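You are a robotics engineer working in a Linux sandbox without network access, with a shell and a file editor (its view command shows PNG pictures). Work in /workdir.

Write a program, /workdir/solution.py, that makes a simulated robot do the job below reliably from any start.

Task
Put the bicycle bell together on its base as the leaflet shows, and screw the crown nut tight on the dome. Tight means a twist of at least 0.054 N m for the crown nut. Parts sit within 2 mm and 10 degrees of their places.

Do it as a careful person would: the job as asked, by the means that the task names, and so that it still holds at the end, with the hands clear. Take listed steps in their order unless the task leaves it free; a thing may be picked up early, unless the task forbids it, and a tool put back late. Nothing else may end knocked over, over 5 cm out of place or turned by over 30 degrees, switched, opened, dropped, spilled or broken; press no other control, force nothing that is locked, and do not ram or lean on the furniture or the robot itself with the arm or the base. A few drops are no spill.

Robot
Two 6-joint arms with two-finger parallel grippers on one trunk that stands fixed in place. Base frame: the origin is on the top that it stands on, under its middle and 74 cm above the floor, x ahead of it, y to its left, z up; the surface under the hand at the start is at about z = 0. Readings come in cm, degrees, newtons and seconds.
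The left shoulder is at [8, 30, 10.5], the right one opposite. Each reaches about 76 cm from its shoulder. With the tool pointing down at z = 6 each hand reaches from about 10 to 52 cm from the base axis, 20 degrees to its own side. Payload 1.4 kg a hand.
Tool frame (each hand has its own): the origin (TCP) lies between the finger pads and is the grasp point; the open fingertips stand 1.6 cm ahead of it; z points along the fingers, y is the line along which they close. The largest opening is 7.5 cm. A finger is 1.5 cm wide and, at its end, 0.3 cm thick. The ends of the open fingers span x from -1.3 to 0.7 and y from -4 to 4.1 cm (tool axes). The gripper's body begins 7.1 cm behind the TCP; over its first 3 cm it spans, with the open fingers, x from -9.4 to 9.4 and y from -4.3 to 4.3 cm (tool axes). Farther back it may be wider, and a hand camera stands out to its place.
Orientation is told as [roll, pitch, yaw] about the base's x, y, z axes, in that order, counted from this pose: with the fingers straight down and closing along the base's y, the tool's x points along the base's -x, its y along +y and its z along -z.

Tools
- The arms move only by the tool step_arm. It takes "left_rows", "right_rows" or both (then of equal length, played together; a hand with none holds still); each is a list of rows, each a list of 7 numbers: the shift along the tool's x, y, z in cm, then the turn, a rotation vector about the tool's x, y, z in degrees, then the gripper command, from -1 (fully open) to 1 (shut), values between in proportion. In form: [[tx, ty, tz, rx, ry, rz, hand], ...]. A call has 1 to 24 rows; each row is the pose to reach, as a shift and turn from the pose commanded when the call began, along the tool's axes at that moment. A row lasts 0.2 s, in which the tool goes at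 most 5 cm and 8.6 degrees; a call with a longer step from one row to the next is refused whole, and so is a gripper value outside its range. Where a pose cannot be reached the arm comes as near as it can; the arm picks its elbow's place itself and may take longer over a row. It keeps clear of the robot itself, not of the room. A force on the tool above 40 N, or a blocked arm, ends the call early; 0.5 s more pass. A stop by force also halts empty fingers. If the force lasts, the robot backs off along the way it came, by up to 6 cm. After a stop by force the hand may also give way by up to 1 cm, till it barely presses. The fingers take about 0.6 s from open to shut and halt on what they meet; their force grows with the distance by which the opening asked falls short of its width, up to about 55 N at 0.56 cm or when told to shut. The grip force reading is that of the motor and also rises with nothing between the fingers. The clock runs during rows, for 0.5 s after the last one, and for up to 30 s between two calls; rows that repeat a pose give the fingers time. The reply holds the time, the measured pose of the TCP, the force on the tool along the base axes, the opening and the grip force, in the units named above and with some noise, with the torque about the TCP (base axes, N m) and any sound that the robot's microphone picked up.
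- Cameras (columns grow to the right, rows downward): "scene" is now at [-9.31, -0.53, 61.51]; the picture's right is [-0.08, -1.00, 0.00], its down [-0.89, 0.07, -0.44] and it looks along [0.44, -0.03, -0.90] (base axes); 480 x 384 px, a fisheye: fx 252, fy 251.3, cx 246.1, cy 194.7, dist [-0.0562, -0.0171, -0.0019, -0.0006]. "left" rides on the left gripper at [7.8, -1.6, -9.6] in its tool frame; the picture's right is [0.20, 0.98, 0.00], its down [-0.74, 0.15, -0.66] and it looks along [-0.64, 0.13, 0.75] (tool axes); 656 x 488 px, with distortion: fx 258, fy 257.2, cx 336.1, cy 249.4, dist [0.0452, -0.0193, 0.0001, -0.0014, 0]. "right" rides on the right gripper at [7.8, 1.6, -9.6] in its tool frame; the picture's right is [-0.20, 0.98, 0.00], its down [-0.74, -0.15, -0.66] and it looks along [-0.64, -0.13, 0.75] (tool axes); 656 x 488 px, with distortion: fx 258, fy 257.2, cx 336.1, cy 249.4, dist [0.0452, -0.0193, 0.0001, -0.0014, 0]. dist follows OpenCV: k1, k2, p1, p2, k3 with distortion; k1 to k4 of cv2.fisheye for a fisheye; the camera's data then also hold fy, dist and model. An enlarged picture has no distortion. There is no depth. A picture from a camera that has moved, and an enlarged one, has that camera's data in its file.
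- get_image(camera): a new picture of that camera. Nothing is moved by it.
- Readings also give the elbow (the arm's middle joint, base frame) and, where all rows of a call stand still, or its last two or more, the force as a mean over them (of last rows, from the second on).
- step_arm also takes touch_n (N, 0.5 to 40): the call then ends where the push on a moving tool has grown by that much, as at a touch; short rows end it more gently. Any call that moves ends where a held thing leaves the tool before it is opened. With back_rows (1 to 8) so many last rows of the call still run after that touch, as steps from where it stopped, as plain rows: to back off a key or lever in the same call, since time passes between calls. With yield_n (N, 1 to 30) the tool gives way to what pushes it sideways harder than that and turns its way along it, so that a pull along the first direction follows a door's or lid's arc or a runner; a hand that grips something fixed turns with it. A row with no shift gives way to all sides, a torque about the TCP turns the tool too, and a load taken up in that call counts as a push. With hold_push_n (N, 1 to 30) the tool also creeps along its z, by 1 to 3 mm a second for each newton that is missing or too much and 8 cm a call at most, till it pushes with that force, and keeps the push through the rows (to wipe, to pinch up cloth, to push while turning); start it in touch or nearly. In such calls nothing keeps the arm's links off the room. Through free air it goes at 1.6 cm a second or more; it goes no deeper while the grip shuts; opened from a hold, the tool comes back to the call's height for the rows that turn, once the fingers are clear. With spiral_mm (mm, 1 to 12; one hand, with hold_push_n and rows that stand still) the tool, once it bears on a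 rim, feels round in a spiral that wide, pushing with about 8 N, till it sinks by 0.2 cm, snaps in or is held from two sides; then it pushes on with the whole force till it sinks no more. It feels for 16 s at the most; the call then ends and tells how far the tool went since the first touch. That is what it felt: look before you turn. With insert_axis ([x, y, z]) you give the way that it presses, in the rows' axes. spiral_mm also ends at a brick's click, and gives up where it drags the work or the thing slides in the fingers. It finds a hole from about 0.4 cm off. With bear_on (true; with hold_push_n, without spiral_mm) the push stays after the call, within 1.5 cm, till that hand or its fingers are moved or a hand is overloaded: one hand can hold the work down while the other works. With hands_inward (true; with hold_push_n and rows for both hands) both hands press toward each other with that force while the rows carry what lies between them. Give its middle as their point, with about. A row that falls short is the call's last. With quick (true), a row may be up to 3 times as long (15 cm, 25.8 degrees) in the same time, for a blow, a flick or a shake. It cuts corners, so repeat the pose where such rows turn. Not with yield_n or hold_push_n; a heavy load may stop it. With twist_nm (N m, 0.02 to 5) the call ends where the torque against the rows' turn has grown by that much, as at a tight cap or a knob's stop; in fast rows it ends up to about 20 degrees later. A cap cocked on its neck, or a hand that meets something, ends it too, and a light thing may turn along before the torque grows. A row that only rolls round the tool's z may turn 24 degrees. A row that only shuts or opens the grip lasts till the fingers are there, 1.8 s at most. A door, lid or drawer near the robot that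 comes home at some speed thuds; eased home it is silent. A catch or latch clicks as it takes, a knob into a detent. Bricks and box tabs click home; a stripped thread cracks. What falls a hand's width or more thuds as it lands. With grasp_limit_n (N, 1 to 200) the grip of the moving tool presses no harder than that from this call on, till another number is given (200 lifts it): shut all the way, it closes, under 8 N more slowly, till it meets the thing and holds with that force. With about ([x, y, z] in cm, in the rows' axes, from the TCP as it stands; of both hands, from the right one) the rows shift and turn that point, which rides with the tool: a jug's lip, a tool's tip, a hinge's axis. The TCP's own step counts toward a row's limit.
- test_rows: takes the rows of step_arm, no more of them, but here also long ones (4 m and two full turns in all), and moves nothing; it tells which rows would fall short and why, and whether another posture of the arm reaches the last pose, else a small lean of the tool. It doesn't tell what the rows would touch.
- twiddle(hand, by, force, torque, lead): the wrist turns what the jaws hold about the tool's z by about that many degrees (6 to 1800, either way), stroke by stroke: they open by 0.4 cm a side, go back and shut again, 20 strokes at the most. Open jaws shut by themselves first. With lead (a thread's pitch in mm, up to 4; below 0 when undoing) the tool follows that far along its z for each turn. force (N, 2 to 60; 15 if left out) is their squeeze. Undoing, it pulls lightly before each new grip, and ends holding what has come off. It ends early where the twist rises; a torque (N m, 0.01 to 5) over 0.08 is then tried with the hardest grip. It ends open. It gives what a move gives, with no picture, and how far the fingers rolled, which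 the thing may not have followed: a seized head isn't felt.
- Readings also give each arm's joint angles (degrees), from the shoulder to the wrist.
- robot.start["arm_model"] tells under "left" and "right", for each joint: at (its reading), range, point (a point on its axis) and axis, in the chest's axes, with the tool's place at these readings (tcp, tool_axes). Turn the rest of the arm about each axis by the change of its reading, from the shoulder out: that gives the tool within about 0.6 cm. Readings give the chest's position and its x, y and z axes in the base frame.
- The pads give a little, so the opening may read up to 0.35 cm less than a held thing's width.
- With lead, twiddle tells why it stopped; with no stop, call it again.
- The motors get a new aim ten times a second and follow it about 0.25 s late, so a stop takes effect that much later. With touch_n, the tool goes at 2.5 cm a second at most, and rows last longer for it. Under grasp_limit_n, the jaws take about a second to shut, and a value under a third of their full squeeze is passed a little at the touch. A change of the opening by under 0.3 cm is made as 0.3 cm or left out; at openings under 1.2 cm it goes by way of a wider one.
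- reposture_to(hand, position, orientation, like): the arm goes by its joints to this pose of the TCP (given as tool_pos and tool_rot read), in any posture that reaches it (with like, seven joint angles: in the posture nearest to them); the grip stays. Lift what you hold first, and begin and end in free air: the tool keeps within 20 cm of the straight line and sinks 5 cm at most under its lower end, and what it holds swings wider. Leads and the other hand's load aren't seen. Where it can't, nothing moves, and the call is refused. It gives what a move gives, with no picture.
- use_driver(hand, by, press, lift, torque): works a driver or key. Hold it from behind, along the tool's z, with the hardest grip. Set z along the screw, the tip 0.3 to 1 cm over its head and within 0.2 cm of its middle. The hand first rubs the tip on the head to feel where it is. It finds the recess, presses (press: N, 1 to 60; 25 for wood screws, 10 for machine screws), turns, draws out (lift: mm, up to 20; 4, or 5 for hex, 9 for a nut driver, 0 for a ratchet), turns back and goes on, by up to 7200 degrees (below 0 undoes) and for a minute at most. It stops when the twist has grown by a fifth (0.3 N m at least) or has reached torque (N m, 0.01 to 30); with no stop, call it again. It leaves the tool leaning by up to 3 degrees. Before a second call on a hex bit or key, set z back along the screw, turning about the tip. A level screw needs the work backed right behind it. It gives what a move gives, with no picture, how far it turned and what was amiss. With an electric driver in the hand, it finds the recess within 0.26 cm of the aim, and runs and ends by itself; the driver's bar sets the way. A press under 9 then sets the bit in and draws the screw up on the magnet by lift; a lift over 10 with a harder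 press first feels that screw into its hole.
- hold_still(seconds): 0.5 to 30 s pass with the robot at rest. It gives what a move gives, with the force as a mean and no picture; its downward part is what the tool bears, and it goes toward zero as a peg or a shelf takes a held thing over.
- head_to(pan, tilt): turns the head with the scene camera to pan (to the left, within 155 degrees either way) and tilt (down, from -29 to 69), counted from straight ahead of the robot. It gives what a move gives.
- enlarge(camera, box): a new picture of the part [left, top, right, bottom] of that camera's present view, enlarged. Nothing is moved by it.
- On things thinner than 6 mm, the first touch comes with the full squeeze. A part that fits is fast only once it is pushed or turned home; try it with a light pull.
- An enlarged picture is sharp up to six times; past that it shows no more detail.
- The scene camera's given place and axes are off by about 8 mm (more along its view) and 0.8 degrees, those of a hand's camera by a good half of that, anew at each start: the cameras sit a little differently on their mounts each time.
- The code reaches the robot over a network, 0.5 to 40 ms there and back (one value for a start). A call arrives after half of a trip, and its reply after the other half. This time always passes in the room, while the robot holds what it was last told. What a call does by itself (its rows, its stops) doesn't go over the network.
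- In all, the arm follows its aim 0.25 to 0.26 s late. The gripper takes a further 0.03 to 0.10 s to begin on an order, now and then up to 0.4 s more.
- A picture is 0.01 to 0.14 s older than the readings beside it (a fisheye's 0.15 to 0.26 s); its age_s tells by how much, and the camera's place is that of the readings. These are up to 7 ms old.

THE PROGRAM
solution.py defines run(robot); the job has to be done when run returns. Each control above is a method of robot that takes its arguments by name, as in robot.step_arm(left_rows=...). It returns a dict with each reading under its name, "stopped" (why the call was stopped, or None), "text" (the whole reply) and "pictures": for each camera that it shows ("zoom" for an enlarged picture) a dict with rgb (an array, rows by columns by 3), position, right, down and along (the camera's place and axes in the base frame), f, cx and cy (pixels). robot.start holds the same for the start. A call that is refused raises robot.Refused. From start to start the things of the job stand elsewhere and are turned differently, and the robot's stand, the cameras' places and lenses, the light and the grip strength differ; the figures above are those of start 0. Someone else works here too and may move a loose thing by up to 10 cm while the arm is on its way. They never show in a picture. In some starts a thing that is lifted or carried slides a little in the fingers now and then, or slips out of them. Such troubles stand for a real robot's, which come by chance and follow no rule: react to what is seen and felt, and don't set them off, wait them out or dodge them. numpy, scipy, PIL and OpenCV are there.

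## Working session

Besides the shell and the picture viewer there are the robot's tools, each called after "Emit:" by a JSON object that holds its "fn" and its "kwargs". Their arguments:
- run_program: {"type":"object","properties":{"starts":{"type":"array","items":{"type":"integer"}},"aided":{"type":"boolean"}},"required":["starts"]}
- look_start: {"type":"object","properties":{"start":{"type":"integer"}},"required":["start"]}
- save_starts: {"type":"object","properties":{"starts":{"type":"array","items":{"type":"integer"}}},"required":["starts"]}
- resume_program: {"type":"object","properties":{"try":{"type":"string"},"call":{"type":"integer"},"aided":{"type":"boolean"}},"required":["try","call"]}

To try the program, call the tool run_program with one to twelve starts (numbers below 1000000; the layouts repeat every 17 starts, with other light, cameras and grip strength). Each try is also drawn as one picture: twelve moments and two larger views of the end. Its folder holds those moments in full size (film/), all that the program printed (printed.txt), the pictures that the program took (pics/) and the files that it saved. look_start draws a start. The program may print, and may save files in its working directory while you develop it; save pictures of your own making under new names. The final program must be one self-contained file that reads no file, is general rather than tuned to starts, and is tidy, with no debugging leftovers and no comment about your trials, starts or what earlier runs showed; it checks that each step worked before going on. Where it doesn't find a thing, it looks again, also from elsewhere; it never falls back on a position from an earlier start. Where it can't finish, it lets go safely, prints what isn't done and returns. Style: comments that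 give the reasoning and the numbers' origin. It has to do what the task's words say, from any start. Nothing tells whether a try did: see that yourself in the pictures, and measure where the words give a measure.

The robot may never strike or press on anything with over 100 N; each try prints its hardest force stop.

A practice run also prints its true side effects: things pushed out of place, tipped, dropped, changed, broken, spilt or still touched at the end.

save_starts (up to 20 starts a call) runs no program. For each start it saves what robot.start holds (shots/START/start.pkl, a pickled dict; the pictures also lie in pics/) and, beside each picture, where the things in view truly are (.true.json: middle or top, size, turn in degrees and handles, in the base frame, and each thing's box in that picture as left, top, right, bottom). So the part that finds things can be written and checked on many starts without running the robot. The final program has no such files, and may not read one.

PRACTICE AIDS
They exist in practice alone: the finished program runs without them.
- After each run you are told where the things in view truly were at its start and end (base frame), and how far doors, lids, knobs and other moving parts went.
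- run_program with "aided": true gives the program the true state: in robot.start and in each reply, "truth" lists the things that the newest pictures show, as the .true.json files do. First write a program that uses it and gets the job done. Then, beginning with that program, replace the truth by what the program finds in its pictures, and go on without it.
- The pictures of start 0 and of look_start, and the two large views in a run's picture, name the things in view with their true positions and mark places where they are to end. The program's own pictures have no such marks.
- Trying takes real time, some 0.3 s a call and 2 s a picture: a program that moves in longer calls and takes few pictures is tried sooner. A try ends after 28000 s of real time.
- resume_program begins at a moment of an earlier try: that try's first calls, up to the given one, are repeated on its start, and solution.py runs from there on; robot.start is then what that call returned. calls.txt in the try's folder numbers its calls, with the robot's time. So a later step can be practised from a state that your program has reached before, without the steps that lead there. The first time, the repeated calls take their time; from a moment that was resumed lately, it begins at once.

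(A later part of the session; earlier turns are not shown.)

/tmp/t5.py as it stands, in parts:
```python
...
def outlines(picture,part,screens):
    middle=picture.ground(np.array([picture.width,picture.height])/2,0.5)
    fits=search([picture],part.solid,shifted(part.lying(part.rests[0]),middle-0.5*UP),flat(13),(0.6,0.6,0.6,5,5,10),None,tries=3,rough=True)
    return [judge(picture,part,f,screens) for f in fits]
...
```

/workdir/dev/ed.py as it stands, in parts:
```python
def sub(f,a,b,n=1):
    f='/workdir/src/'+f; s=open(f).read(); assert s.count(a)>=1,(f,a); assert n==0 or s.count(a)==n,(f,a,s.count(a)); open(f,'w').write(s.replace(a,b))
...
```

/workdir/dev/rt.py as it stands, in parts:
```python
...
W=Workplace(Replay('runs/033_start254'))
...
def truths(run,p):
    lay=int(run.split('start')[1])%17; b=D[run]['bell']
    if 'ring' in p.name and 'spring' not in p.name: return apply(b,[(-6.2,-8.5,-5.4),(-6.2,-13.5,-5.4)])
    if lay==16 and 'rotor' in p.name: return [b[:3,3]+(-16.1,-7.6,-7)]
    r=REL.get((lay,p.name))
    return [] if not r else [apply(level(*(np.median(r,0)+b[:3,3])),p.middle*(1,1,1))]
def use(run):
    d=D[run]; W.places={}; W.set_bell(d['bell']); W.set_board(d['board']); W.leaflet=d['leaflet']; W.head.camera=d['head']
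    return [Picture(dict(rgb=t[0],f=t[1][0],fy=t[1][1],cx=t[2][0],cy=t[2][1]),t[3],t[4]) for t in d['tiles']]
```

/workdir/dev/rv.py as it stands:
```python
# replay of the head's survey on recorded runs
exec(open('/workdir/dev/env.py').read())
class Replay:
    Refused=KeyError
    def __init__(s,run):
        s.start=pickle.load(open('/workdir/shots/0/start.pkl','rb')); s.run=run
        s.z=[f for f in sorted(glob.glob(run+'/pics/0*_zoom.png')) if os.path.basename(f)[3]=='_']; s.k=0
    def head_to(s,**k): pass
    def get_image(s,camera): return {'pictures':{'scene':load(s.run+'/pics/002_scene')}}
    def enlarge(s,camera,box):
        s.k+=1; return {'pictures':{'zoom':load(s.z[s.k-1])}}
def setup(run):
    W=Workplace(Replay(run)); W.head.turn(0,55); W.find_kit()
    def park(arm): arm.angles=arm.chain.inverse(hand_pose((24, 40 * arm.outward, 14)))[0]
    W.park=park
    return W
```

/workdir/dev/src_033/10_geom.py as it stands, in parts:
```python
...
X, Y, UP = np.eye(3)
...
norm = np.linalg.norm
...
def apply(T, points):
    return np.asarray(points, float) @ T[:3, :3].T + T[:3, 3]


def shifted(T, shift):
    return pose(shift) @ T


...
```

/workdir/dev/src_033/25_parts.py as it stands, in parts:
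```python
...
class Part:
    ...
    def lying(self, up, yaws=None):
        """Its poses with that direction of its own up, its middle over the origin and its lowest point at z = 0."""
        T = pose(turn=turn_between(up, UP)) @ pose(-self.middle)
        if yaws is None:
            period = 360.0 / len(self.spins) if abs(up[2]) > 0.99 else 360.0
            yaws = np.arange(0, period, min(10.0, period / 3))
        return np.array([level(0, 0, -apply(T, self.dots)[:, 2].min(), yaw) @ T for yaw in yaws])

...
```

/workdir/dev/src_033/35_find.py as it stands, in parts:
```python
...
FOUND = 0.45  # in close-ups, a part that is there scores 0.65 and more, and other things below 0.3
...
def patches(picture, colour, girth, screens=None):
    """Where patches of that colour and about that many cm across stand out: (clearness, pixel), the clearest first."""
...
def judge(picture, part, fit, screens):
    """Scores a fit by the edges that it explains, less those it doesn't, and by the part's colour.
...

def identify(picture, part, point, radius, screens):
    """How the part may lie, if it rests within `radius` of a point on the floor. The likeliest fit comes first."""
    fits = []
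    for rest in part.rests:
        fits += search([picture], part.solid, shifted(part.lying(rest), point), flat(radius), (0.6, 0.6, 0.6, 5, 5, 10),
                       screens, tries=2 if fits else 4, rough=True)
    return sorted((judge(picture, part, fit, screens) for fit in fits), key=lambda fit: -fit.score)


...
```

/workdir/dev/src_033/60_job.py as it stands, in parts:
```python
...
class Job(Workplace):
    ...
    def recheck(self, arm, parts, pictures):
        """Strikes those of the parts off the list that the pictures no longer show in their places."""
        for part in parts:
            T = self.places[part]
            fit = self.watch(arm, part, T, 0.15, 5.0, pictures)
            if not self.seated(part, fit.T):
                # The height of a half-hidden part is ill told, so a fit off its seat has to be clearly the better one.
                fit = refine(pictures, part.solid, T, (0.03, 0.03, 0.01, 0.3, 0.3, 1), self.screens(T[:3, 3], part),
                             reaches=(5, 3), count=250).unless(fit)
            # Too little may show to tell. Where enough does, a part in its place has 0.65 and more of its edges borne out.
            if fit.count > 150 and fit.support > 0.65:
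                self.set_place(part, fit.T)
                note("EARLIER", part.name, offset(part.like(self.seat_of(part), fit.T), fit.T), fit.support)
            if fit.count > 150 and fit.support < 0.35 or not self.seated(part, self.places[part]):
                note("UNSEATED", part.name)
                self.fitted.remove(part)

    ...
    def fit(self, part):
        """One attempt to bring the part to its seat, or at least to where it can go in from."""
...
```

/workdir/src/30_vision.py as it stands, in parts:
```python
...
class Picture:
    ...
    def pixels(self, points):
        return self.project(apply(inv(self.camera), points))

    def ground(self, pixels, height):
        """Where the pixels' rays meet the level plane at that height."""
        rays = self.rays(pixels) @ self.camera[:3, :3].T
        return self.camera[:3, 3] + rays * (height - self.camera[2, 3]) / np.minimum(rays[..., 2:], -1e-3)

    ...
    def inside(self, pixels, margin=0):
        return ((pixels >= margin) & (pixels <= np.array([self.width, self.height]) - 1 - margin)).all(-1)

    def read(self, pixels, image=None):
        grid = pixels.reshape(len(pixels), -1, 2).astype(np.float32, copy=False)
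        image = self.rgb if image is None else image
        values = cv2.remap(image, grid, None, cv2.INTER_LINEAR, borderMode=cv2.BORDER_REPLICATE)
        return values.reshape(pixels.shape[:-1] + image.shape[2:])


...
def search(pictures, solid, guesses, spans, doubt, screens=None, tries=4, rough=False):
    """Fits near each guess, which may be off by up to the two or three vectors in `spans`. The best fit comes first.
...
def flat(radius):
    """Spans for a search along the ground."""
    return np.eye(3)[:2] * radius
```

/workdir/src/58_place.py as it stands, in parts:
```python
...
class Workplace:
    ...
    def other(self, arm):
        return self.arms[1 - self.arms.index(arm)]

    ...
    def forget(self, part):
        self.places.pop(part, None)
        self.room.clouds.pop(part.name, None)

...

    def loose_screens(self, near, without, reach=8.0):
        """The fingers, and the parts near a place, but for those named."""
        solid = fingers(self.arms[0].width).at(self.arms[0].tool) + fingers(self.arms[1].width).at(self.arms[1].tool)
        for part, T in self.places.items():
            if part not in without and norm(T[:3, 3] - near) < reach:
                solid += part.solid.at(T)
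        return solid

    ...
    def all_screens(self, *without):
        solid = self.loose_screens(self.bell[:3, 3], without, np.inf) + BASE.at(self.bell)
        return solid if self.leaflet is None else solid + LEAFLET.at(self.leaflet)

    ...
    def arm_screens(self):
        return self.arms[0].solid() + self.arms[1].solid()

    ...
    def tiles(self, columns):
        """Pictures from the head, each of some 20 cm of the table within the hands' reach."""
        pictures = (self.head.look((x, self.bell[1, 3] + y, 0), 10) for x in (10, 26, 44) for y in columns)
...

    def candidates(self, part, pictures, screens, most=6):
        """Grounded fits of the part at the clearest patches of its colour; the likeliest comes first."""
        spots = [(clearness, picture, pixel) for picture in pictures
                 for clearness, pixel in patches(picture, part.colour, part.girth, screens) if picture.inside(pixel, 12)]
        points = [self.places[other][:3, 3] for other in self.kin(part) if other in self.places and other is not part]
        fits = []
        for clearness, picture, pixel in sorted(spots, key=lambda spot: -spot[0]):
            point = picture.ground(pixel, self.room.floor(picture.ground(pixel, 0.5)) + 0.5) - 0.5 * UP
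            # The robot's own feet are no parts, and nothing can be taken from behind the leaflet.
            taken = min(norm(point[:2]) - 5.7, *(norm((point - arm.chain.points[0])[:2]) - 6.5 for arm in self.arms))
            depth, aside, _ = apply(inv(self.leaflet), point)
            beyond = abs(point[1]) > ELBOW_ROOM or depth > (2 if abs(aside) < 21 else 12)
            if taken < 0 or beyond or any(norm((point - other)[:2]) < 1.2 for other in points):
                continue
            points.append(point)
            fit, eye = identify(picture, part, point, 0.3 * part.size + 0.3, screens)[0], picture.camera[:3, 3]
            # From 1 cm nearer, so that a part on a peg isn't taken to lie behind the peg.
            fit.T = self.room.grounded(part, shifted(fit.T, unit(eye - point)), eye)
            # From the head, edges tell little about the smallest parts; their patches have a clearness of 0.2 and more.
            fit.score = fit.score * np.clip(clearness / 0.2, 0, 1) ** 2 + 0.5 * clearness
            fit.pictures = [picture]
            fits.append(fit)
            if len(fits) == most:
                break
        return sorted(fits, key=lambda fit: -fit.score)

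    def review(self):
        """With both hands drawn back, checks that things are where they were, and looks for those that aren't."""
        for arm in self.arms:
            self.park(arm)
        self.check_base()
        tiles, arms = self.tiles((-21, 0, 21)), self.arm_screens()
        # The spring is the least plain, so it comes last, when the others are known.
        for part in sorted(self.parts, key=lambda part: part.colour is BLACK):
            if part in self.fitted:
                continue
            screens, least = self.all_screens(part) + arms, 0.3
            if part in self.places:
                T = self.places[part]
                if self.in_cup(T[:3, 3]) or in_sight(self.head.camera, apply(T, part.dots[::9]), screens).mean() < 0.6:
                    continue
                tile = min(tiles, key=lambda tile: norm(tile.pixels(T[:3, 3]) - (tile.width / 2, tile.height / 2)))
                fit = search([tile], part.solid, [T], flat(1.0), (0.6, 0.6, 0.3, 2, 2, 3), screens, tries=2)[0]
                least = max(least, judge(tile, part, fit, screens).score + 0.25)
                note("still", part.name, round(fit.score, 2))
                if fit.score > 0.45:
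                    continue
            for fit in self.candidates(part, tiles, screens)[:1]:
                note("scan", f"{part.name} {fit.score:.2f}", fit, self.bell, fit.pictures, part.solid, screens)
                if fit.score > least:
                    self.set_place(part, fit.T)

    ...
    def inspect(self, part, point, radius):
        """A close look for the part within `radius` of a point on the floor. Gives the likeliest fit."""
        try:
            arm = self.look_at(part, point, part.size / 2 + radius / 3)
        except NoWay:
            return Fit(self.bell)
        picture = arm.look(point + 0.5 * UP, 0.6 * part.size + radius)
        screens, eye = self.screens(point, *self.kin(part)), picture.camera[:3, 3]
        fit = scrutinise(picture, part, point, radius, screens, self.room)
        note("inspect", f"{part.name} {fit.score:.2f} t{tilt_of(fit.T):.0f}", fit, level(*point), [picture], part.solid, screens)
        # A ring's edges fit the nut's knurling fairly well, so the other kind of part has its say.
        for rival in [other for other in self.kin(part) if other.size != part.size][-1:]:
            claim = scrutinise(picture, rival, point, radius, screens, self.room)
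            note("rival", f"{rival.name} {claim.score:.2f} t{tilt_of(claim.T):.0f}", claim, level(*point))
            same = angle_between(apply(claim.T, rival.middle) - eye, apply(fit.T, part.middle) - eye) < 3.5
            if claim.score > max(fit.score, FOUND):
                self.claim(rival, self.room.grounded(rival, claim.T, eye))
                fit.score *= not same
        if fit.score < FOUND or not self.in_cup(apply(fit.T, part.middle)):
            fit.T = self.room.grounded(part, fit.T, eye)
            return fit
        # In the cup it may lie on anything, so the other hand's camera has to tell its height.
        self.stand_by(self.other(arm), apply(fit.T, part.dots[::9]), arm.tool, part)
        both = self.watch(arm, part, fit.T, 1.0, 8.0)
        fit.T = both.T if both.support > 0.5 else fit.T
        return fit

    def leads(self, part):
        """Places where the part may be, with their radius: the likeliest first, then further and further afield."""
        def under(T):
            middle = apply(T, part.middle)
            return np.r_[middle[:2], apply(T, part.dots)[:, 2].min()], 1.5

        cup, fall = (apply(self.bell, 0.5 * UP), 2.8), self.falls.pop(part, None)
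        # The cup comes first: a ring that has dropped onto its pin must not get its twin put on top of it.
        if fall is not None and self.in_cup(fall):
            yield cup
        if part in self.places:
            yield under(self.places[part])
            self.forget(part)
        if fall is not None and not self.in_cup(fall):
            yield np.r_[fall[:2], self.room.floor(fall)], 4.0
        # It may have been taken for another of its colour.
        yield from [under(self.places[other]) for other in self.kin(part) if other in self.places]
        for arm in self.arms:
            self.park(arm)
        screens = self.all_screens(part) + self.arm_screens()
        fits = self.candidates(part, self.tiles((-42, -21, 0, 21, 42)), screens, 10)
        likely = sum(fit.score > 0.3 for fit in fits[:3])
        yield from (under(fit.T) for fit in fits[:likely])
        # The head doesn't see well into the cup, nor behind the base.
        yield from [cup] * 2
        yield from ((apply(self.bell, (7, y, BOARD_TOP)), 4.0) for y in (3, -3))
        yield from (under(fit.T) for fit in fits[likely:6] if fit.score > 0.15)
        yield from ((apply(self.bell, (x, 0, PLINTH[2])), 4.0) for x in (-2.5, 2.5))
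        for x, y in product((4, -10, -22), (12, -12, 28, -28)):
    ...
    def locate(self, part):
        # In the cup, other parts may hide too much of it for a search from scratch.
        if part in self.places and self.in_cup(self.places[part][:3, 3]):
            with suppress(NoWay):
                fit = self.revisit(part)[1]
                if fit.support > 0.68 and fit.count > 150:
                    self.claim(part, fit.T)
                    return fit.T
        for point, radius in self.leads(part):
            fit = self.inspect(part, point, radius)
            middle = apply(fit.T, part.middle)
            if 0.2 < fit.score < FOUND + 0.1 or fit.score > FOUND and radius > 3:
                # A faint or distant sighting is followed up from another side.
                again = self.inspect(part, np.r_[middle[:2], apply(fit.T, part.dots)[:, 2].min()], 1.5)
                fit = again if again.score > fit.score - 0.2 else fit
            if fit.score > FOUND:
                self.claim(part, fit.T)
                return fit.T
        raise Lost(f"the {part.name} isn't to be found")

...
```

```bash
cd /workdir; cat src/40_arm.py; cat src/55_plan.py
```

```text
# ----------------------------------------------------------------------------------------------
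# The arms: their kinematics, what their readings get wrong, and their moves.
# ----------------------------------------------------------------------------------------------

class Trouble(Exception):
    """A step didn't work out."""


class NoWay(Trouble):
    """A hand can't get somewhere, and hasn't tried."""


class Stuck(Trouble):
    """A part can't be taken as it lies."""


class Lost(Trouble):
    """A part is nowhere to be seen."""


class Chain:
    """An arm's joints as robot.start gives them. Its methods work on many poses at once."""

    def __init__(self, start, side):
        model, chest = start["arm_model"][side], pose(start["chest position"], np.transpose(start["chest axes"]))
        self.used = used = norm(model["axis"], axis=1) > 0.5
        self.rest, self.limits = np.array(model["at"])[used], np.array(model["range"])[used]
        self.points = apply(chest, np.array(model["point"])[used])
        self.axes = unit(np.array(model["axis"])[used] @ chest[:3, :3].T)
        self.tool = chest @ pose(model["tcp"], Rotation.from_matrix(np.transpose(model["tool_axes"])).as_matrix())
        self.crosses = np.cross(np.eye(3), self.axes[:, None])

    def forward(self, angles):
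        """The tool's poses, and a point on each joint's axis and that axis."""
        turns = np.radians(np.atleast_2d(angles) - self.rest)[..., None, None]
        spins = np.eye(3) + np.sin(turns) * self.crosses + (1 - np.cos(turns)) * (self.crosses @ self.crosses)
        T, points, axes = np.tile(np.eye(4), (len(turns), 1, 1)), [], []
        for spin, point, axis in zip(spins.swapaxes(0, 1), self.points, self.axes):
            points.append(T[:, :3, :3] @ point + T[:, :3, 3])
            axes.append(T[:, :3, :3] @ axis)
            T[:, :3, :3] = T[:, :3, :3] @ spin
            T[:, :3, 3] = points[-1] - T[:, :3, :3] @ point
        return T @ self.tool, np.stack(points, 1), np.stack(axes, 1)

    def guess(self, poses):
        """The first and the last joint are nearly upright, so they follow the bearing and the yaw."""
        angles = np.tile(self.rest, (len(poses), 1))
        swing = np.degrees(np.arctan2(*(poses[:, :2, 3] - self.points[0, :2]).T[::-1]))
        angles[:, 0] += swing * np.sign(self.axes[0, 2])
        angles[:, -1] += wrap(yaw_of(poses @ inv(self.tool)) - swing) * np.sign(self.axes[-1, 2])
        return angles

    def inverse(self, poses, near=None):
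        """Joint angles in the posture of the start, by Newton's method; NaN where there are none."""
        poses = np.reshape(poses, (-1, 4, 4))
        angles, busy = self.guess(poses) if near is None else near.copy(), np.arange(len(poses))
        for _ in range(25):
            T, points, axes = self.forward(angles[busy])
            turn = Rotation.from_matrix(poses[busy, :3, :3] @ T[:, :3, :3].swapaxes(1, 2)).as_rotvec()
            miss = np.c_[poses[busy, :3, 3] - T[:, :3, 3], 10 * turn]
            J = np.concatenate([np.cross(axes, T[:, None, :3, 3] - points), 10 * axes], 2)
            step = np.linalg.solve(J @ J.swapaxes(1, 2) + 1e-3 * np.eye(6), J @ miss[..., None])[..., 0]
            angles[busy] += np.degrees(step * 0.4 / np.maximum(np.abs(step).max(1, keepdims=True), 0.4))
            busy = busy[norm(miss, axis=1) > 1e-2]
            if not len(busy):
                break
        angles[busy] = np.nan
        return self.rest + wrap(angles - self.rest)

    def leeway(self, angles):
        """The degrees that the tightest joint has left."""
        return np.nan_to_num(np.minimum(angles - self.limits[:, 0], self.limits[:, 1] - angles).min(-1), nan=-99)


class Arm:
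    """One arm. Poses given to it and told by it are true ones, unless they are called readings or aims.

    The readings' errors are learnt by a Kalman filter from every sight of the bell's base. Its state
    holds an offset for each joint, a shift and turn of the whole arm, one of the hand, and the play
    of the joints, which is forgotten as the arm moves. With their spreads as below, that tells the
    hand's place to about 0.5 mm and 0.15 degrees.
    """

    SPREAD = np.array([0.5, 0.5, 0.7, 3.0, 1.5, 2.0, 2.0, 1.5, 0.3, 0.8, 0.6, 2.0,
                       0.1, 0.1, 0.2, 0.4, 0.4, 0.4, 0.06, 0.06, 0.04, 0.15, 0.15, 0.15])
    PLAY = slice(18, 24)

    def __init__(self, robot, side):
        self.robot, self.side, self.chain = robot, side, Chain(robot.start, side)
        self.state, self.covariance = np.zeros(24), np.diag(self.SPREAD ** 2)
        self.lens, self.cast = robot.start["pictures"][side], np.zeros(2)
        self.outward = np.sign(self.chain.points[0, 1])
        self.angles, self.trail = None, []  # the trail holds the postures by which the arm has left its home
        self.read(robot.start)
        self.aim, self.opening = self.reading, 7.5
        self.mount = inv(self.reading) @ camera_pose(self.lens)

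    def read(self, reply):
        turn = Rotation.from_euler("xyz", reply[self.side + "_tool_rot"], degrees=True).as_matrix()
        self.reading = pose(reply[self.side + "_tool_pos"], turn @ FINGERS_DOWN)
        self.width, self.force = reply[self.side + "_gripper_width"], np.array(reply[self.side + "_ft_force"])
        self.twist = -self.reading[:3, 2] @ reply[self.side + "_ft_torque"]
        # The pose is told more finely than the joints' angles are.
        coarse = np.array([reply[self.side + "_joint angles"]], float)[:, self.chain.used]
        before, self.angles = self.angles, self.chain.inverse(self.reading, coarse)[0]
        if before is not None:
            kept = np.ones(24)
            kept[self.PLAY] = np.exp(-norm(self.angles - before) / 8.0)
            self.state *= kept
            self.covariance = self.covariance * np.outer(kept, kept) + np.diag(self.SPREAD ** 2 * (1 - kept ** 2))

    def ends(self, state):
        """The errors of the whole arm and of the hand, as poses."""
        shoulder = self.chain.points[0]
        return (pose(shoulder + state[6:9] + state[18:21], state[9:12]) @ pose(-shoulder),
                pose(state[12:15], state[15:18] + state[21:24]))

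    def poses_at(self, angles, state=None):
        state = self.state if state is None else state
        whole, hand = self.ends(state)
        return whole @ self.chain.forward(angles + state[:6])[0] @ hand

    def angles_for(self, poses):
        whole, hand = self.ends(self.state)
        return self.chain.inverse(inv(whole) @ np.array(poses) @ inv(hand)) - self.state[:6]

    def leeway(self, angles):
        """The degrees that the tightest joint has left: its motor, and its link, which is known 1 degree less well."""
        leeway = self.chain.leeway(angles)
        k = np.nonzero(leeway > 0)[0]
        if len(k):
            links = self.chain.inverse(self.poses_at(angles[k]), angles[k])
            leeway[k] = np.minimum(leeway[k], self.chain.leeway(links) - 1.0)
        return leeway

    @property
    def tool(self):
        return self.poses_at(self.angles)[0]

    def solid(self, angles=None):
        """The hand and, roughly, the links."""
        angles = self.angles if angles is None else angles
        joints = self.chain.forward(angles)[1][0]
        solid = (fingers(self.width) + block(*BODY[0]) + block(*BODY[1])).at(self.poses_at(angles)[0])
        for start, end in zip(joints[:4], joints[1:5]):
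            solid += tube(start, end, ARM_RADIUS)
        return solid.mute()

    def doubt(self, shift, yaw):
        """Allows for the base, which poses are counted from, to have moved on the table by about that much."""
        self.covariance[[6, 7, 11], [6, 7, 11]] += np.square([shift, shift, yaw])

    def learn(self, T, fit):
        """Takes in that a thing whose pose is T seemed to be at fit.T."""
        seen = inv(self.tool) @ fit.T
        for _ in range(2):
            def miss(state):
                return offset(T, self.poses_at(self.angles, state)[0] @ seen)
            H = np.stack([miss(self.state + step) - miss(self.state) for step in np.eye(24) * 0.01], 1) / 0.01
            gain = self.covariance @ H.T @ inv(H @ self.covariance @ H.T + 2 * fit.covariance)
            self.state = self.state - gain @ miss(self.state)
            self.covariance = self.covariance - gain @ H @ self.covariance

    def look(self, point, span):
        picture = enlarged(self.robot, self.side, self.lens, self.tool @ self.mount, self.cast, point, span)
        if picture is None:
            raise Trouble(f"{np.round(point)} is out of the {self.side} camera's view")
        return picture

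    def wide_view(self):
        data = self.robot.enlarge(camera=self.side, box=[0, 0, *self.lens["rgb"].shape[1::-1]])["pictures"]["zoom"]
        return Picture(data, self.tool @ self.mount, self.cast)

    def aim_for(self, T):
        aim = self.chain.forward(self.angles_for(T))[0][0]
        if np.isnan(aim).any():
            raise NoWay(f"the {self.side} hand can't reach {np.round(T[:3, 3], 1)}")
        return aim

    def send(self, control, aims, **options):
        """Hands aims to one of the robot's controls, as rows."""
        grip, rows, turn = float(np.clip(1 - self.opening / 3.75, -1, 1)), [], np.zeros(3)
        for aim in aims:
            way = offset(self.aim, aim)
            # Past 180 degrees the turn has to go on growing, or the robot takes it the other way round.
            turn = min(way[3:], way[3:] - 360 * unit(way[3:]), key=lambda option: norm(option - turn))
            rows.append([*map(float, way[:3]), *map(float, turn), grip])
        try:
            return control(**{self.side + "_rows": rows}, **options)
        except self.robot.Refused as refusal:
            raise Trouble(f"a move was refused: {refusal}") from None

    def shortfall(self, aims):
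        """The robot's own word on why the arm wouldn't get through the aims; empty if it would."""
        text = self.send(self.robot.test_rows, aims[::-(len(aims) // 24 + 1)][::-1])["text"]
        note("oracle", text)
        return text if "fall short" in text else ""

    def play(self, aims, opening=None, exact=True, **options):
        """Sends the motors through the aims, one a row. Unless `exact`, the robot may trim those that it can't reach."""
        self.opening = self.opening if opening is None else opening
        for first in range(0, len(aims), 24):
            reply = self.send(self.robot.step_arm, aims[first:first + 24], **options)
            self.read(reply)
            self.aim = aims[first:first + 24][-1]
            if reply["stopped"] or exact and "out of reach" in reply["text"]:
                note("stopped", reply["text"])
                self.aim = self.reading
                raise Trouble(f"the {self.side} hand stopped short ({reply['stopped'] or 'out of reach'})")

    def path(self, corners, pace=3.0):
        """Aims that lead straight, in joint angles, from corner to corner, by about `pace` cm a row at the most."""
        aims, here = [], self.chain.inverse(self.aim, self.angles[None])[0]
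        for corner in corners:
            fine = self.chain.forward(np.linspace(here, corner, 9))[0]
            steps = np.array([offset(a, b) for a, b in zip(fine, fine[1:])])
            # A row may go 5 cm and 8.6 degrees; 2 degrees count as 1 cm.
            rows = int(8 * max(norm(steps[:, :3], axis=1).max(), norm(steps[:, 3:], axis=1).max() / 2) / pace) + 1
            aims += list(self.chain.forward(np.linspace(here, corner, rows + 1)[1:])[0])
            here = corner
        return aims + aims[-1:]

    def swing(self, aims):
        """A move through free air, where the hand comes to rest within 0.2 cm and 0.8 degrees of its aim.

        If it is a little further off, the robot has trimmed the aim; if it is much further, it has met something.
        """
        self.play(aims, exact=False)
        lag = offset(self.reading, self.aim)
        note("lag", lag)
        if norm(lag[:3]) > 2.0:
            self.aim = self.reading
            raise Trouble(f"the {self.side} hand was held up on its way")
        self.aim = self.reading @ pose(np.clip(lag[:3], -0.2, 0.2), np.clip(lag[3:], -0.8, 0.8))

    def glide(self, aim, pace=2.0):
        """A short move to an aim, straight in the room."""
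        way = offset(self.aim, aim)
        rows = int(max(norm(way[:3]), norm(way[3:]) / 2) / pace) + 1
        self.play([self.aim @ pose(way[:3] * k / rows, way[3:] * k / rows) for k in range(1, rows + 1)] + [aim])

    def nudge(self, shift, turn=(0, 0, 0), pivot=None, pace=2.0):
        """Moves the hand by so much, along and about the room's axes.

        The hand's lag behind its aim is kept, as friction needs it, but no more of it than makes about
        6 N: the arm gives 1 mm for 2 N downward and for 0.7 N sideways.
        """
        tool, lag = self.tool, self.aim[:3, 3] - self.reading[:3, 3]
        goal = shifted(swung(tool, tool[:3, 3] if pivot is None else pivot, turn), shift)
        aim = self.aim_for(goal) @ inv(self.reading) @ self.aim
        self.glide(shifted(aim, np.clip(lag, (-0.6, -0.6, -0.3), (0.6, 0.6, 1.5)) - lag), pace)

    def settle(self, T, point, tolerance=0.03, pace=2.0):
        """Moves until the tool's `point` is where pose T has it; friction leaves each move about 1 mm off."""
        for attempt in range(6):
            here = apply(self.tool, point)
            miss, turn = apply(T, point) - here, rotvec(T[:3, :3] @ self.tool[:3, :3].T)
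            if norm(miss) < tolerance and norm(turn) < 0.6:
                break
            self.nudge(miss * (1.0 if attempt == 0 else 0.7), turn * (norm(turn) > 0.4), here, pace)

    @property
    def pressing(self):
        """Whether something holds the hand above its aim; friction alone does so by up to about 0.2 cm."""
        return self.reading[2, 3] - self.aim[2, 3] > 0.22 and self.force[2] > 2.5

    def ease(self):
        """Takes the load off fingertips that bear on something. Else one of them sticks, and shutting moves the hand."""
        if self.pressing:
            self.glide(shifted(self.reading, 0.14 * UP))

    def open_to(self, opening):
        self.play([self.aim] * 3, min(opening, 7.5))

    def grasp(self, force):
        """Shuts the fingers, and waits until they have come to rest."""
        for _ in range(4):
            before = self.width
            self.play([self.aim] * 3, 0.0, grasp_limit_n=force)
            if abs(self.width - before) < 0.1:
                break


# ----------------------------------------------------------------------------------------------
# Choosing a hand, a grip and a way.
# ----------------------------------------------------------------------------------------------

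MOST_LEAN = 43.0  # beyond that, the gripper's body comes lower than its fingertips


class Hold:
    """A way to hold a part: `held` is its pose in the tool's axes, `start` and `goal` are its poses before and after.

    `play` is how much wider than the part the fingers are as they come down around it, and `aside` is how
    far their middle then lies beside the part's.
    """

    def __init__(self, arm, part, grip, start, goal, merit):
        self.arm, self.part, self.start, self.goal, self.merit = arm, part, start, goal, merit
        self.held, self.width, self.play, self.aside = inv(part.grips[grip]), part.widths[grip], TAKE_PLAY, 0.0

    @property
    def tool(self):
        """The tool's pose for taking the part."""
        return self.start @ inv(self.held)

    @property
    def place(self):
        return self.arm.tool @ self.held

    @property
    def firm(self):
        """Whether the opening is that of the part; the pads give by about 0.1 cm."""
        return abs(self.arm.width + 0.1 - self.width) < 0.32

    def found_at(self, T):
        """Takes in a new sight of the part: the hand follows its place and heading, but not the less certain lean."""
        spot = apply(inv(self.held), TIP * UP)
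        before, now = apply(self.start, spot), apply(T, spot)
        tool = shifted(swung(self.tool, before, rotvec(T @ inv(self.start)) * UP), now - before)
        self.start, self.held = T, inv(tool) @ T


def rate_tools(room, arm, part, tools, widths, play, lift, most_lean=MOST_LEAN, slack=0.0):
    """How good each pose of the tool is for taking or leaving the part; -inf where it can't be had.

    The hand has to reach that pose and one `lift` above it. With `slack`, the fingers may brush things.
    """
    merits, lean = np.full(len(tools), -np.inf), angle_between(tools[:, :3, 2], -UP)
    k = np.nonzero(lean < most_lean)[0]
    k = k[room.headroom(tools[k], widths[k] + play) > 0.03 - slack]
    if not len(k):
        return merits
    angles = arm.angles_for(tools[k])
    leeway = np.minimum(arm.leeway(angles), arm.leeway(arm.angles_for(shifted(tools[k], UP * lift))))
    k, angles, leeway = (values[leeway > 1.5] for values in (k, angles, leeway))
    if not len(k):
        return merits
    # The fingertips may come close to what lies below them, but should keep off what lies beside them.
    low, beside, above = (room.gaps(shifted(tools[k], UP * h), widths[k], widths[k] + play, part.name)
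                          for h in (0, 0.25, 1.2))
    low, beside = np.minimum(low, room.headroom(tools[k], widths[k] + play)), np.minimum(beside, above)
    merit = 4.0 * (np.minimum(beside, 0.25) + np.minimum(low, 0)) + 1.5 * np.minimum(low, 0.2)
    merit += 0.04 * np.minimum(leeway, 12) - 0.015 * lean[k]
    # The wrist should have room left to roll either way.
    merit -= 0.01 * np.maximum(np.abs(angles[:, -1] - arm.chain.limits[-1].mean()) - 70, 0)
    # The hand's own camera should see its fingertips.
    sightlines = np.linspace(TIP * UP, arm.mount[:3, 3], 14)[3:] @ tools[k, :3, :3].swapaxes(1, 2) + tools[k, None, :3, 3]
    merit -= 1.5 * (cKDTree(room.cloud(part.name)).query(sightlines)[0].min(1) < 0.5)
    free = (np.minimum(low, beside - 0.02) > 0.02 - slack) & (link_gaps(arm, angles, room.cloud()) > 0)
    merits[k] = np.where(free, merit, -np.inf)
    return merits


def rate_grips(room, arm, part, poses, usable, play, lift, slack=0.0):
    """The same for each usable grip of the part, in each of its poses."""
    merits = np.full((len(part.grips), len(poses)), -np.inf)
    tools = (poses[None] @ part.grips[usable, None]).reshape(-1, 4, 4)
    widths = np.repeat(part.widths[usable], len(poses))
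    merits[usable] = rate_tools(room, arm, part, tools, widths, play, lift, slack=slack).reshape(-1, len(poses))
    return merits


class Picks:
    """All the ways in which the hands can take a part from where it lies."""

    def __init__(self, room, arms, part, start, play=TAKE_PLAY, slack=0.0):
        self.room, self.part, self.starts, self.play = room, part, start @ part.spins, play
        usable = np.ones(len(part.grips), bool)
        self.merits = {arm: rate_grips(room, arm, part, self.starts, usable, play, 1.5, slack) for arm in arms}
        self.shunned = {arm: np.zeros(self.merits[arm].shape, bool) for arm in arms}

    def shun(self, arm, tool, for_good=False):
        """Makes the ways within 1.5 cm and 25 degrees of one that has failed count less; the second time, not at all."""
        D = inv(tool) @ self.starts[None] @ self.part.grips[:, None]
        like = (norm(D[..., :3, 3], axis=-1) < 1.5) & (np.einsum("...ii", D) > 2 + 2 * np.cos(np.radians(25)))
        self.merits[arm][like] -= np.where(self.shunned[arm][like] | for_good, np.inf, 1.0)
        self.shunned[arm] |= like

    def best(self, holds):
        """The best of the holds, with as much play as there is room for; or None."""
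        hold = max((hold for hold in holds if hold.merit > -np.inf), key=lambda hold: hold.merit, default=None)
        if hold:
            extras, spare = np.linspace(0, (1.4 - self.play) / 2, 7), []
            for side in (1, -1):
                tools = np.array([shifted(hold.tool, 0.25 * UP) @ pose((0, side * extra / 2, 0)) for extra in extras])
                wide = hold.width + self.play + extras
                gaps = np.minimum(self.room.gaps(tools, hold.width, wide, self.part.name), self.room.headroom(tools, wide))
                spare.append(extras[gaps >= min(gaps[0] - 0.01, 0.25)].max())
            # The fingers come down evenly, but where one is short of room the other keeps its usual play.
            spare = np.minimum(spare, max(min(spare), (TAKE_PLAY - self.play) / 2))
            hold.play, hold.aside = self.play + spare.sum(), (spare[0] - spare[1]) / 2
            hold.held[1, 3] -= hold.aside
        return hold

    def for_goal(self, goal, lift, usable=True):
        """The best way to bring the part to that pose with one grip, or None."""
        part, goals, holds = self.part, goal @ self.part.spins, []
        for arm, taking in self.merits.items():
            putting = rate_grips(self.room, arm, part, goals, (taking.max(1) > -np.inf) & usable, RELEASE_PLAY, lift)
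            # With the fingers closing along x, the other hand's camera sees between them from the side.
            putting += 0.3 * np.abs(part.grips[:, :3, 1] @ goals[:, 0, :3].T)
            merits = taking.max(1) + putting.max(1) - part.flaws
            k = merits.argmax()
            holds.append(Hold(arm, part, k, self.starts[taking[k].argmax()], goals[putting[k].argmax()], merits[k]))
        return self.best(holds)

    def for_turning(self):
        """The best way to take the part so as to lay it down again, upright or nearer to that; or None."""
        holds, lean = [], angle_between(self.part.grips[:, :3, 2], -UP)
        for arm, taking in self.merits.items():
            merits = taking.max(1) - self.part.flaws - 0.01 * lean - 0.1 * np.maximum(lean - MOST_LEAN, 0)
            k = merits.argmax()
            holds.append(Hold(arm, self.part, k, self.starts[taking[k].argmax()], None, merits[k]))
        return self.best(holds)


def free_spots(room, part, arm):
    """Up to four level places with room around them, near the middle of both hands' reach."""
    spots = np.array(list(product(np.arange(16, 40, 2.0), np.arange(-24, 25, 2.0), [0.0])))
    # Within some 15 cm of either shoulder, the hand would meet its own arm.
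    spots = spots[norm(np.abs(spots[:, :2]) - np.abs(arm.chain.points[0, :2]), axis=1) > 17]
    around = spots[:, None] + at_height(circle(part.size / 2 + 1.5, n=8), 0)
    floors = room.floor(around)
    spots[:, 2] = floors[:, 0]
    things = room.cloud(part.name)
    free = cKDTree(things[things[:, 2] < 12, :2]).query(spots[:, :2])[0] - part.size / 2
    merits = np.where((np.ptp(floors, axis=1) == 0) & (free > 1.5), np.minimum(free, 5), -np.inf)
    # The gripper's body, which passes at about the base's height, needs 12 cm around the post to turn freely.
    merits += 0.5 * np.minimum(norm((spots - room.bell[:3, 3])[:, :2], axis=1), 12) - 0.2 * norm(spots[:, :2] - (28, 0), axis=1)
    chosen = []
    while len(chosen) < 4 and merits.max() > -np.inf:
        chosen.append(spots[merits.argmax()])
        merits[norm(spots - chosen[-1], axis=1) < 7] = -np.inf
    return chosen


def put_downs(room, hold):
    """Poses of the tool for laying a held part down, as upright as the hand can turn it. The best one comes first."""
    arm, part, tool = hold.arm, hold.part, inv(hold.held)
    # Over the last 25 degrees a part falls upright by itself. If more are left, the hand leans further,
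    # which lets the part drop by up to 4 cm; it then tips onto another face. The dome has no face on its
    # side, and rights itself only from under 67 degrees, so for it the hand lies nearly level.
    lean = angle_between(tool[:3, 2], -UP)
    has_side = any(abs(rest[2]) < 0.5 for rest in part.rests)
    most = 37.0 if lean < 37 + 25 else 55.0 if has_side else 90.0
    tool = pose(turn=unit(turn_between(tool[:3, 2], -UP)) * max(lean - most, 0)) @ tool
    dots = apply(tool @ hold.held, part.dots)
    low = min(dots[:, 2].min(), hand_corners(tool[None], hold.width + RELEASE_PLAY)[..., 2].min())
    tool = shifted(tool, -np.r_[dots.mean(0)[:2], low - 0.15])
    tools = np.array([level(*spot, yaw) @ tool for spot in free_spots(room, part, arm) for yaw in range(0, 360, 20)])
    merits = np.concatenate([rate_tools(room, arm, part, batch, np.full(18, hold.width), RELEASE_PLAY, 1.5, most + 1)
                             for batch in tools.reshape(-1, 18, 4, 4)] or [[]])
    return [tools[k] for k in np.argsort(-merits, kind="stable") if merits[k] > -np.inf]


def drags(room, arms, part, T):
    """Ways to draw a part to where it has more room, with shut fingers pressed on it: (hand, pose of the tool, shift)."""
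    dots, things = apply(T, part.dots), room.cloud(part.name)
    things = things[np.abs(things[:, 2] - dots[:, 2].min() - 4.15) < 4]
    shifts = at_height(np.concatenate([circle(radius, n=16) for radius in (1, 2, 3)]), 0)
    paths = thinned(dots, 0.2) + shifts[:, None, None] * np.linspace(0, 1, 7)[:, None, None]
    # On its way the part must not run into anything, nor up a step.
    gaps, steps = cKDTree(things).query(paths)[0].min(-1), (room.bearer(paths) - paths[..., 2]).max(-1)
    free = (gaps.min(1) > min(gaps[0, 0], 0.25) - 0.05) & (steps.max(1) < max(steps[0, 0], 0) + 0.1)
    merits = np.minimum(cKDTree(things[:, :2]).query(paths[:, -1, :, :2])[0].min(-1), 2.5)
    merits -= 0.1 * norm(dots.mean(0) + shifts - (28, 0, 0), axis=1)
    top = dots[(dots[:, 2] - 0.3 * norm((dots - dots.mean(0))[:, :2], axis=1)).argmax()]
    tools = np.array([hand_pose(top, *angles) @ pose((-0.06, 0, -TIP))
                      for angles in product(range(0, 360, 30), range(-30, 31, 15), range(-30, 31, 15))])
    for shift in shifts[free][np.argsort(-merits[free])][:8]:
        rates = np.array([sum(rate_tools(room, arm, part, shifted(tools, shift * share), np.zeros(len(tools)), 0.0, 1.5)
                              for share in (0, 0.5, 1)) for arm in arms])
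        if rates.max() > -np.inf:
            side, k = np.unravel_index(rates.argmax(), rates.shape)
            yield arms[side], tools[k], shift


def within_reach(arm, T):
    """Joint angles for the pose, leaning the fingers outward about their tips as far as the wrist's limit asks."""
    tip = apply(T, TIP * UP)
    axis = unit(np.cross(tip - arm.chain.points[0], UP))
    angles = arm.angles_for([pose(tip, axis * lean) @ pose(-tip) @ T for lean in np.arange(0, 40, 1.5)])
    good = arm.leeway(angles) > 1.0
    if not good.any():
        raise NoWay(f"the {arm.side} hand can't reach {np.round(tip, 1)}")
    return angles[good.argmax()]


def raised(arm, angles, height):
    """The posture with the shoulder turned up until the TCP is at that height; that never hits the wrist's limit."""
    options = angles - np.outer(np.arange(0, 60, 1.0), np.eye(6)[1])
    high = arm.poses_at(options)[:, 2, 3] >= height
    return options[high.argmax() if high.any() else -1]


def free_ways(room, arm, goal, load=None):
    """Free ways to the goal posture, as corners in joint angles: straight, or over and before the things between."""
    here = arm.angles
    if room.path_gap(arm, [here, goal], load) > 0:
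        yield [goal]
    for aside, back, height in product((0, 3), (0, 5, 12), (7, 10, 13, 16, 20)):
        ends, tops = [], []
        try:
            for T in arm.poses_at([here, goal]):
                # A hand under the cup or the lever has to move aside as it rises.
                T = shifted(T, UP * np.clip(height - T[2, 3], 0, 7) + aside * unit((T - room.bell)[:3, 3] * (1, 1, 0)))
                # The leaflet stands behind everything else, so a way nearer to the robot passes it.
                nearer = (-np.clip(T[0, 3] - 22, 0, back), 0, 0)
                ends.append(within_reach(arm, T))
                tops.append(raised(arm, within_reach(arm, shifted(T, nearer)), height))
        except NoWay:
            continue
        way = [ends[0], *tops, ends[1], goal]
        if room.path_gap(arm, [here] + way, load) > 0:
            yield way
```

```bash
cd /workdir; cat > /tmp/e1.py <<'EOF'
exec(open('/workdir/dev/ed.py').read())
sub('35_find.py','''def identify(picture, part, point, radius, screens):''','''def outlines(picture, part, screens):
    """Like patches, but by the part's edges, which takes longer. It finds a part whose patch runs into a shadow."""
    guesses = shifted(part.lying(part.rests[0]), picture.ground(np.array([picture.width, picture.height]) / 2, 0.0))
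    fits = search([picture], part.solid, guesses, flat(13), (0.6, 0.6, 0.6, 5, 5, 10), tries=3, rough=True)
    return [(0.3 * fit.score, picture.pixels(apply(fit.T, part.middle))) for fit in fits
            if judge(picture, part, fit, screens).score > FOUND]


def identify(picture, part, point, radius, screens):''')
sub('58_place.py','''    def candidates(self, part, pictures, screens, most=6):
        """Grounded fits of the part at the clearest patches of its colour; the likeliest comes first."""
        spots = [(clearness, picture, pixel) for picture in pictures
                 for clearness, pixel in patches(picture, part.colour, part.girth, screens) if picture.inside(pixel, 12)]
''','''    def candidates(self, part, pictures, screens, thorough=False):
        """Grounded fits of the part at the spots that look most like it; the likeliest comes first."""
        spots = []
        for picture in pictures:
            found = patches(picture, part.colour, part.girth, screens) + (outlines(picture, part, screens) if thorough else [])
            spots += [(clearness, picture, pixel) for clearness, pixel in found if picture.inside(pixel, 12)]
''')
sub('58_place.py','''            if len(fits) == most:''','''            if len(fits) == (12 if thorough else 6):''')
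sub('58_place.py','''self.tiles((-42, -21, 0, 21, 42)), screens, 10)''','''self.tiles((-42, -21, 0, 21, 42)), screens, thorough=True)''')
sub('58_place.py','''    def loose_screens(self, near, without, reach=8.0):''','''    def is_twin(self, part, T):
        """Whether what seems to be the part at pose T is its twin, which is in already. One on top lies 0.36 cm higher."""
        twins = [other for other in self.fitted if other.size == part.size and other is not part]
        return any(norm(apply(T, part.middle) - apply(self.places[twin], twin.middle)) < 0.25 for twin in twins)

    def loose_screens(self, near, without, reach=8.0):''')
sub('58_place.py','''        fit.T = both.T if both.support > 0.5 else fit.T
        return fit
''','''        fit.T = both.T if both.support > 0.5 else fit.T
        if self.is_twin(part, fit.T):
            fit.score = 0.0
            self.forget(part)
        return fit
''')
sub('58_place.py','''        cup, fall = (apply(self.bell, 0.5 * UP), 2.8), self.falls.pop(part, None)
''','''        cup, fall, last = (apply(self.bell, 0.5 * UP), 2.8), self.falls.pop(part, None), self.places.get(part)
''')
sub('58_place.py','''        if part in self.places:
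            yield under(self.places[part])
            self.forget(part)
''','''        if last is not None:
            yield under(last)
            self.forget(part)
''')
sub('58_place.py','''                if fit.support > 0.68 and fit.count > 150:
''','''                if fit.support > 0.62 and fit.count > 150 and not self.is_twin(part, fit.T):
''')
sub('60_job.py','''            # Too little may show to tell. Where enough does, a part in its place has 0.65 and more of its edges borne out.
''','''            # Too little may show to tell. Where enough does, a part in its place has 0.65 and more of its edges borne
            # out; where it is missing, what lies below bears out up to half.
''')
sub('60_job.py','''fit.count > 150 and fit.support < 0.35 or''','''fit.count > 150 and fit.support < 0.58 or''')
EOF
python3 /tmp/e1.py; cat dev/env.py; ls /tmp/tiles*.pkl; grep -n "def ring_solid" -A6 src/20_shapes.py
```

```text
import sys,glob,pickle,json,time,os; sys.path.insert(0,'/workdir')
from mont import mont
for f in sorted(glob.glob('/workdir/src/*.py')): exec(compile(open(f).read(),f,'exec'))
exec(open('/workdir/dev/tools.py').read()); exec(open('/workdir/dev/calib2.py').read())
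np.set_printoptions(precision=3,suppress=True,linewidth=170)
def P_(n,camera=None):
    p=load(n)
    if 'dist' in p and p.get('model')!='fisheye':
        K=np.array([[p['f'],0,p['cx']],[0,p['fy'],p['cy']],[0,0,1.]]); p['rgb']=cv2.undistort(p['rgb'],K,np.array(p['dist'],float))
    return Picture(p,camera_pose(p) if camera is None else camera)
class Fake:
    def __init__(s,st): s.start=pickle.load(open(f'/workdir/shots/{st}/start.pkl','rb'))
_small={}
def noted(run,n):
    """pictures of note n of a run, with the cameras as the program had them"""
    cams,name,T,T0=pickle.load(open(f'{run}/n{n:03d}.pkl','rb'))[:4]
    if run not in _small:
        fs=sorted(glob.glob(run+'/pics/*_zoom.png')); _small[run]=(fs,np.array([cv2.resize((cv2.imread(f)/255.)**.7,(40,30),interpolation=cv2.INTER_AREA).ravel() if cv2.imread(f) is not None else 0 for f in fs]))
    fs,S=_small[run]; out=[]
    for k,c in enumerate(cams):
        im=cv2.resize(cv2.imread(f'{run}/n{n:03d}_{k}.jpg')/255.,(40,30),interpolation=cv2.INTER_AREA).ravel()
        out.append(P_(fs[np.abs(S-im).sum(1).argmin()],c[0]))
    return out,T,T0
SURVEY=sorted(glob.glob('/workdir/runs/019_start*'))
def survey(d):
    out,TR=pickle.load(open(d+'/survey.pkl','rb')); pics=[]
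    for n,(kind,data,cam) in enumerate(out):
        data=dict(data,rgb=cv2.imread(f'{d}/s{n:02d}.png')[:,:,::-1]); p=Picture(data,cam); p.kind=kind; p.data=data; pics.append(p)
    st=int(d.split('start')[1])%17
    for c in('scene','left','right'):
        for x in json.load(open(f'/workdir/shots/{st}/pics/000_{c}.true.json'))['things']: TR.setdefault(x['name'],x)
    b=TR['bell base']['centre']; return pics,TR,level(b[0],b[1],7.1)
def true_poses(TR,W):
    def tp(n,z):
        x=TR.get(n); return None if x is None else level(x['centre'][0],x['centre'][1],x['centre'][2]-z,x['yaw'])
    return [W@level(6.5,13.5,-5.4),tp('lever spring',.3),W@level(-1,13.5,-5.6),W@level(-1,8.5,-5.4),tp('rotor arm',.95),W@level(-6.2,-8.5,-5.4),W@level(-6.2,-13.5,-5.4),tp('bell dome',1.07),tp('crown nut',.5)]
/tmp/tiles0.pkl
/tmp/tiles1.pkl
79:def ring_solid():
80-    profile = [(0.296, 0), (0.61, 0), (0.652, 0.042), (0.652, 0.315), (0.61, 0.357), (0.296, 0.357),
81-               (0.243, 0.304), (0.243, 0.053)]
82-    return lathe(profile, n=32, hollow=True)
83-
84-
85-def dome_solid():
```

```bash
cd /workdir; cat > /tmp/t6.py <<'EOF'
exec(open('/workdir/dev/rt.py').read())
runs=[r for r in sorted(D) if r[5:8] in('033',)]
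runs=sorted(runs,key=lambda r:'254' not in r)
for run in runs[int(sys.argv[1])::2]:
    tiles=use(run); screens=W.all_screens()+W.arm_screens(); s=run[5:]
    for p in [W.parts[k] for k in (1,4,7)]:
        tr=truths(run,p)
        if not len(tr): continue
        t0=time.time(); fits=W.candidates(p,tiles,screens,thorough=True)
        good=[min(norm((apply(f.T,p.middle)-q)[:2]) for q in tr)<1.5 for f in fits]
        s+=f' | {p.name[-6:]} '+(f'rank {good.index(True)} {fits[good.index(True)].score:.2f}' if any(good) else 'none')+f' false {max([f.score for f,g in zip(fits,good) if not g]):.2f} {time.time()-t0:.0f}s'
    print(s,flush=True)
EOF
nproc; (OMP_NUM_THREADS=1 python3 /tmp/t6.py 0 > /tmp/o0.txt 2>&1 & OMP_NUM_THREADS=1 python3 /tmp/t6.py 1 > /tmp/o1.txt 2>&1; wait); cat /tmp/o0.txt /tmp/o1.txt
```

```text
2
033_start254 | spring rank 0 1.42 false 0.23 10s | or arm rank 0 1.19 false 0.40 16s | l dome rank 0 0.70 false 0.05 2s
033_start240 | spring rank 0 1.13 false 0.27 10s | or arm rank 0 1.16 false 0.56 15s | l dome rank 0 0.80 false 0.03 2s
033_start242 | or arm rank 0 1.23 false 0.26 16s
033_start244 | spring rank 0 0.99 false 0.76 11s | or arm rank 0 1.13 false 0.41 16s | l dome rank 0 0.69 false 0.05 2s
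033_start248 | spring rank 0 0.58 false 0.44 10s | or arm rank 0 1.17 false 0.77 16s | l dome none false 0.74 2s
033_start251 | spring rank 0 1.16 false 0.48 11s | or arm rank 0 1.18 false 0.17 16s | l dome rank 0 0.69 false 0.06 2s
033_start239 | spring rank 0 1.31 false 0.40 10s | or arm rank 0 1.24 false 0.77 16s | l dome rank 0 0.88 false 0.06 2s
033_start241 | spring rank 0 1.32 false 0.32 11s | or arm rank 0 1.26 false 0.67 16s | l dome rank 0 0.54 false 0.02 2s
033_start243 | spring rank 0 0.85 false 0.30 10s | or arm rank 0 1.28 false 0.30 15s | l dome rank 0 0.63 false 0.05 2s
033_start247 | spring rank 0 0.67 false 0.42 10s | or arm rank 0 1.16 false 0.56 16s | l dome rank 0 0.82 false 0.03 2s
033_start249 | spring rank 0 0.84 false 0.33 11s | or arm rank 0 1.19 false 0.33 17s | l dome rank 0 0.64 false 0.04 2s
033_start253 | spring rank 0 1.06 false 0.53 11s | or arm rank 0 1.24 false 0.41 15s | l dome rank 0 0.59 false 0.06 2s
```

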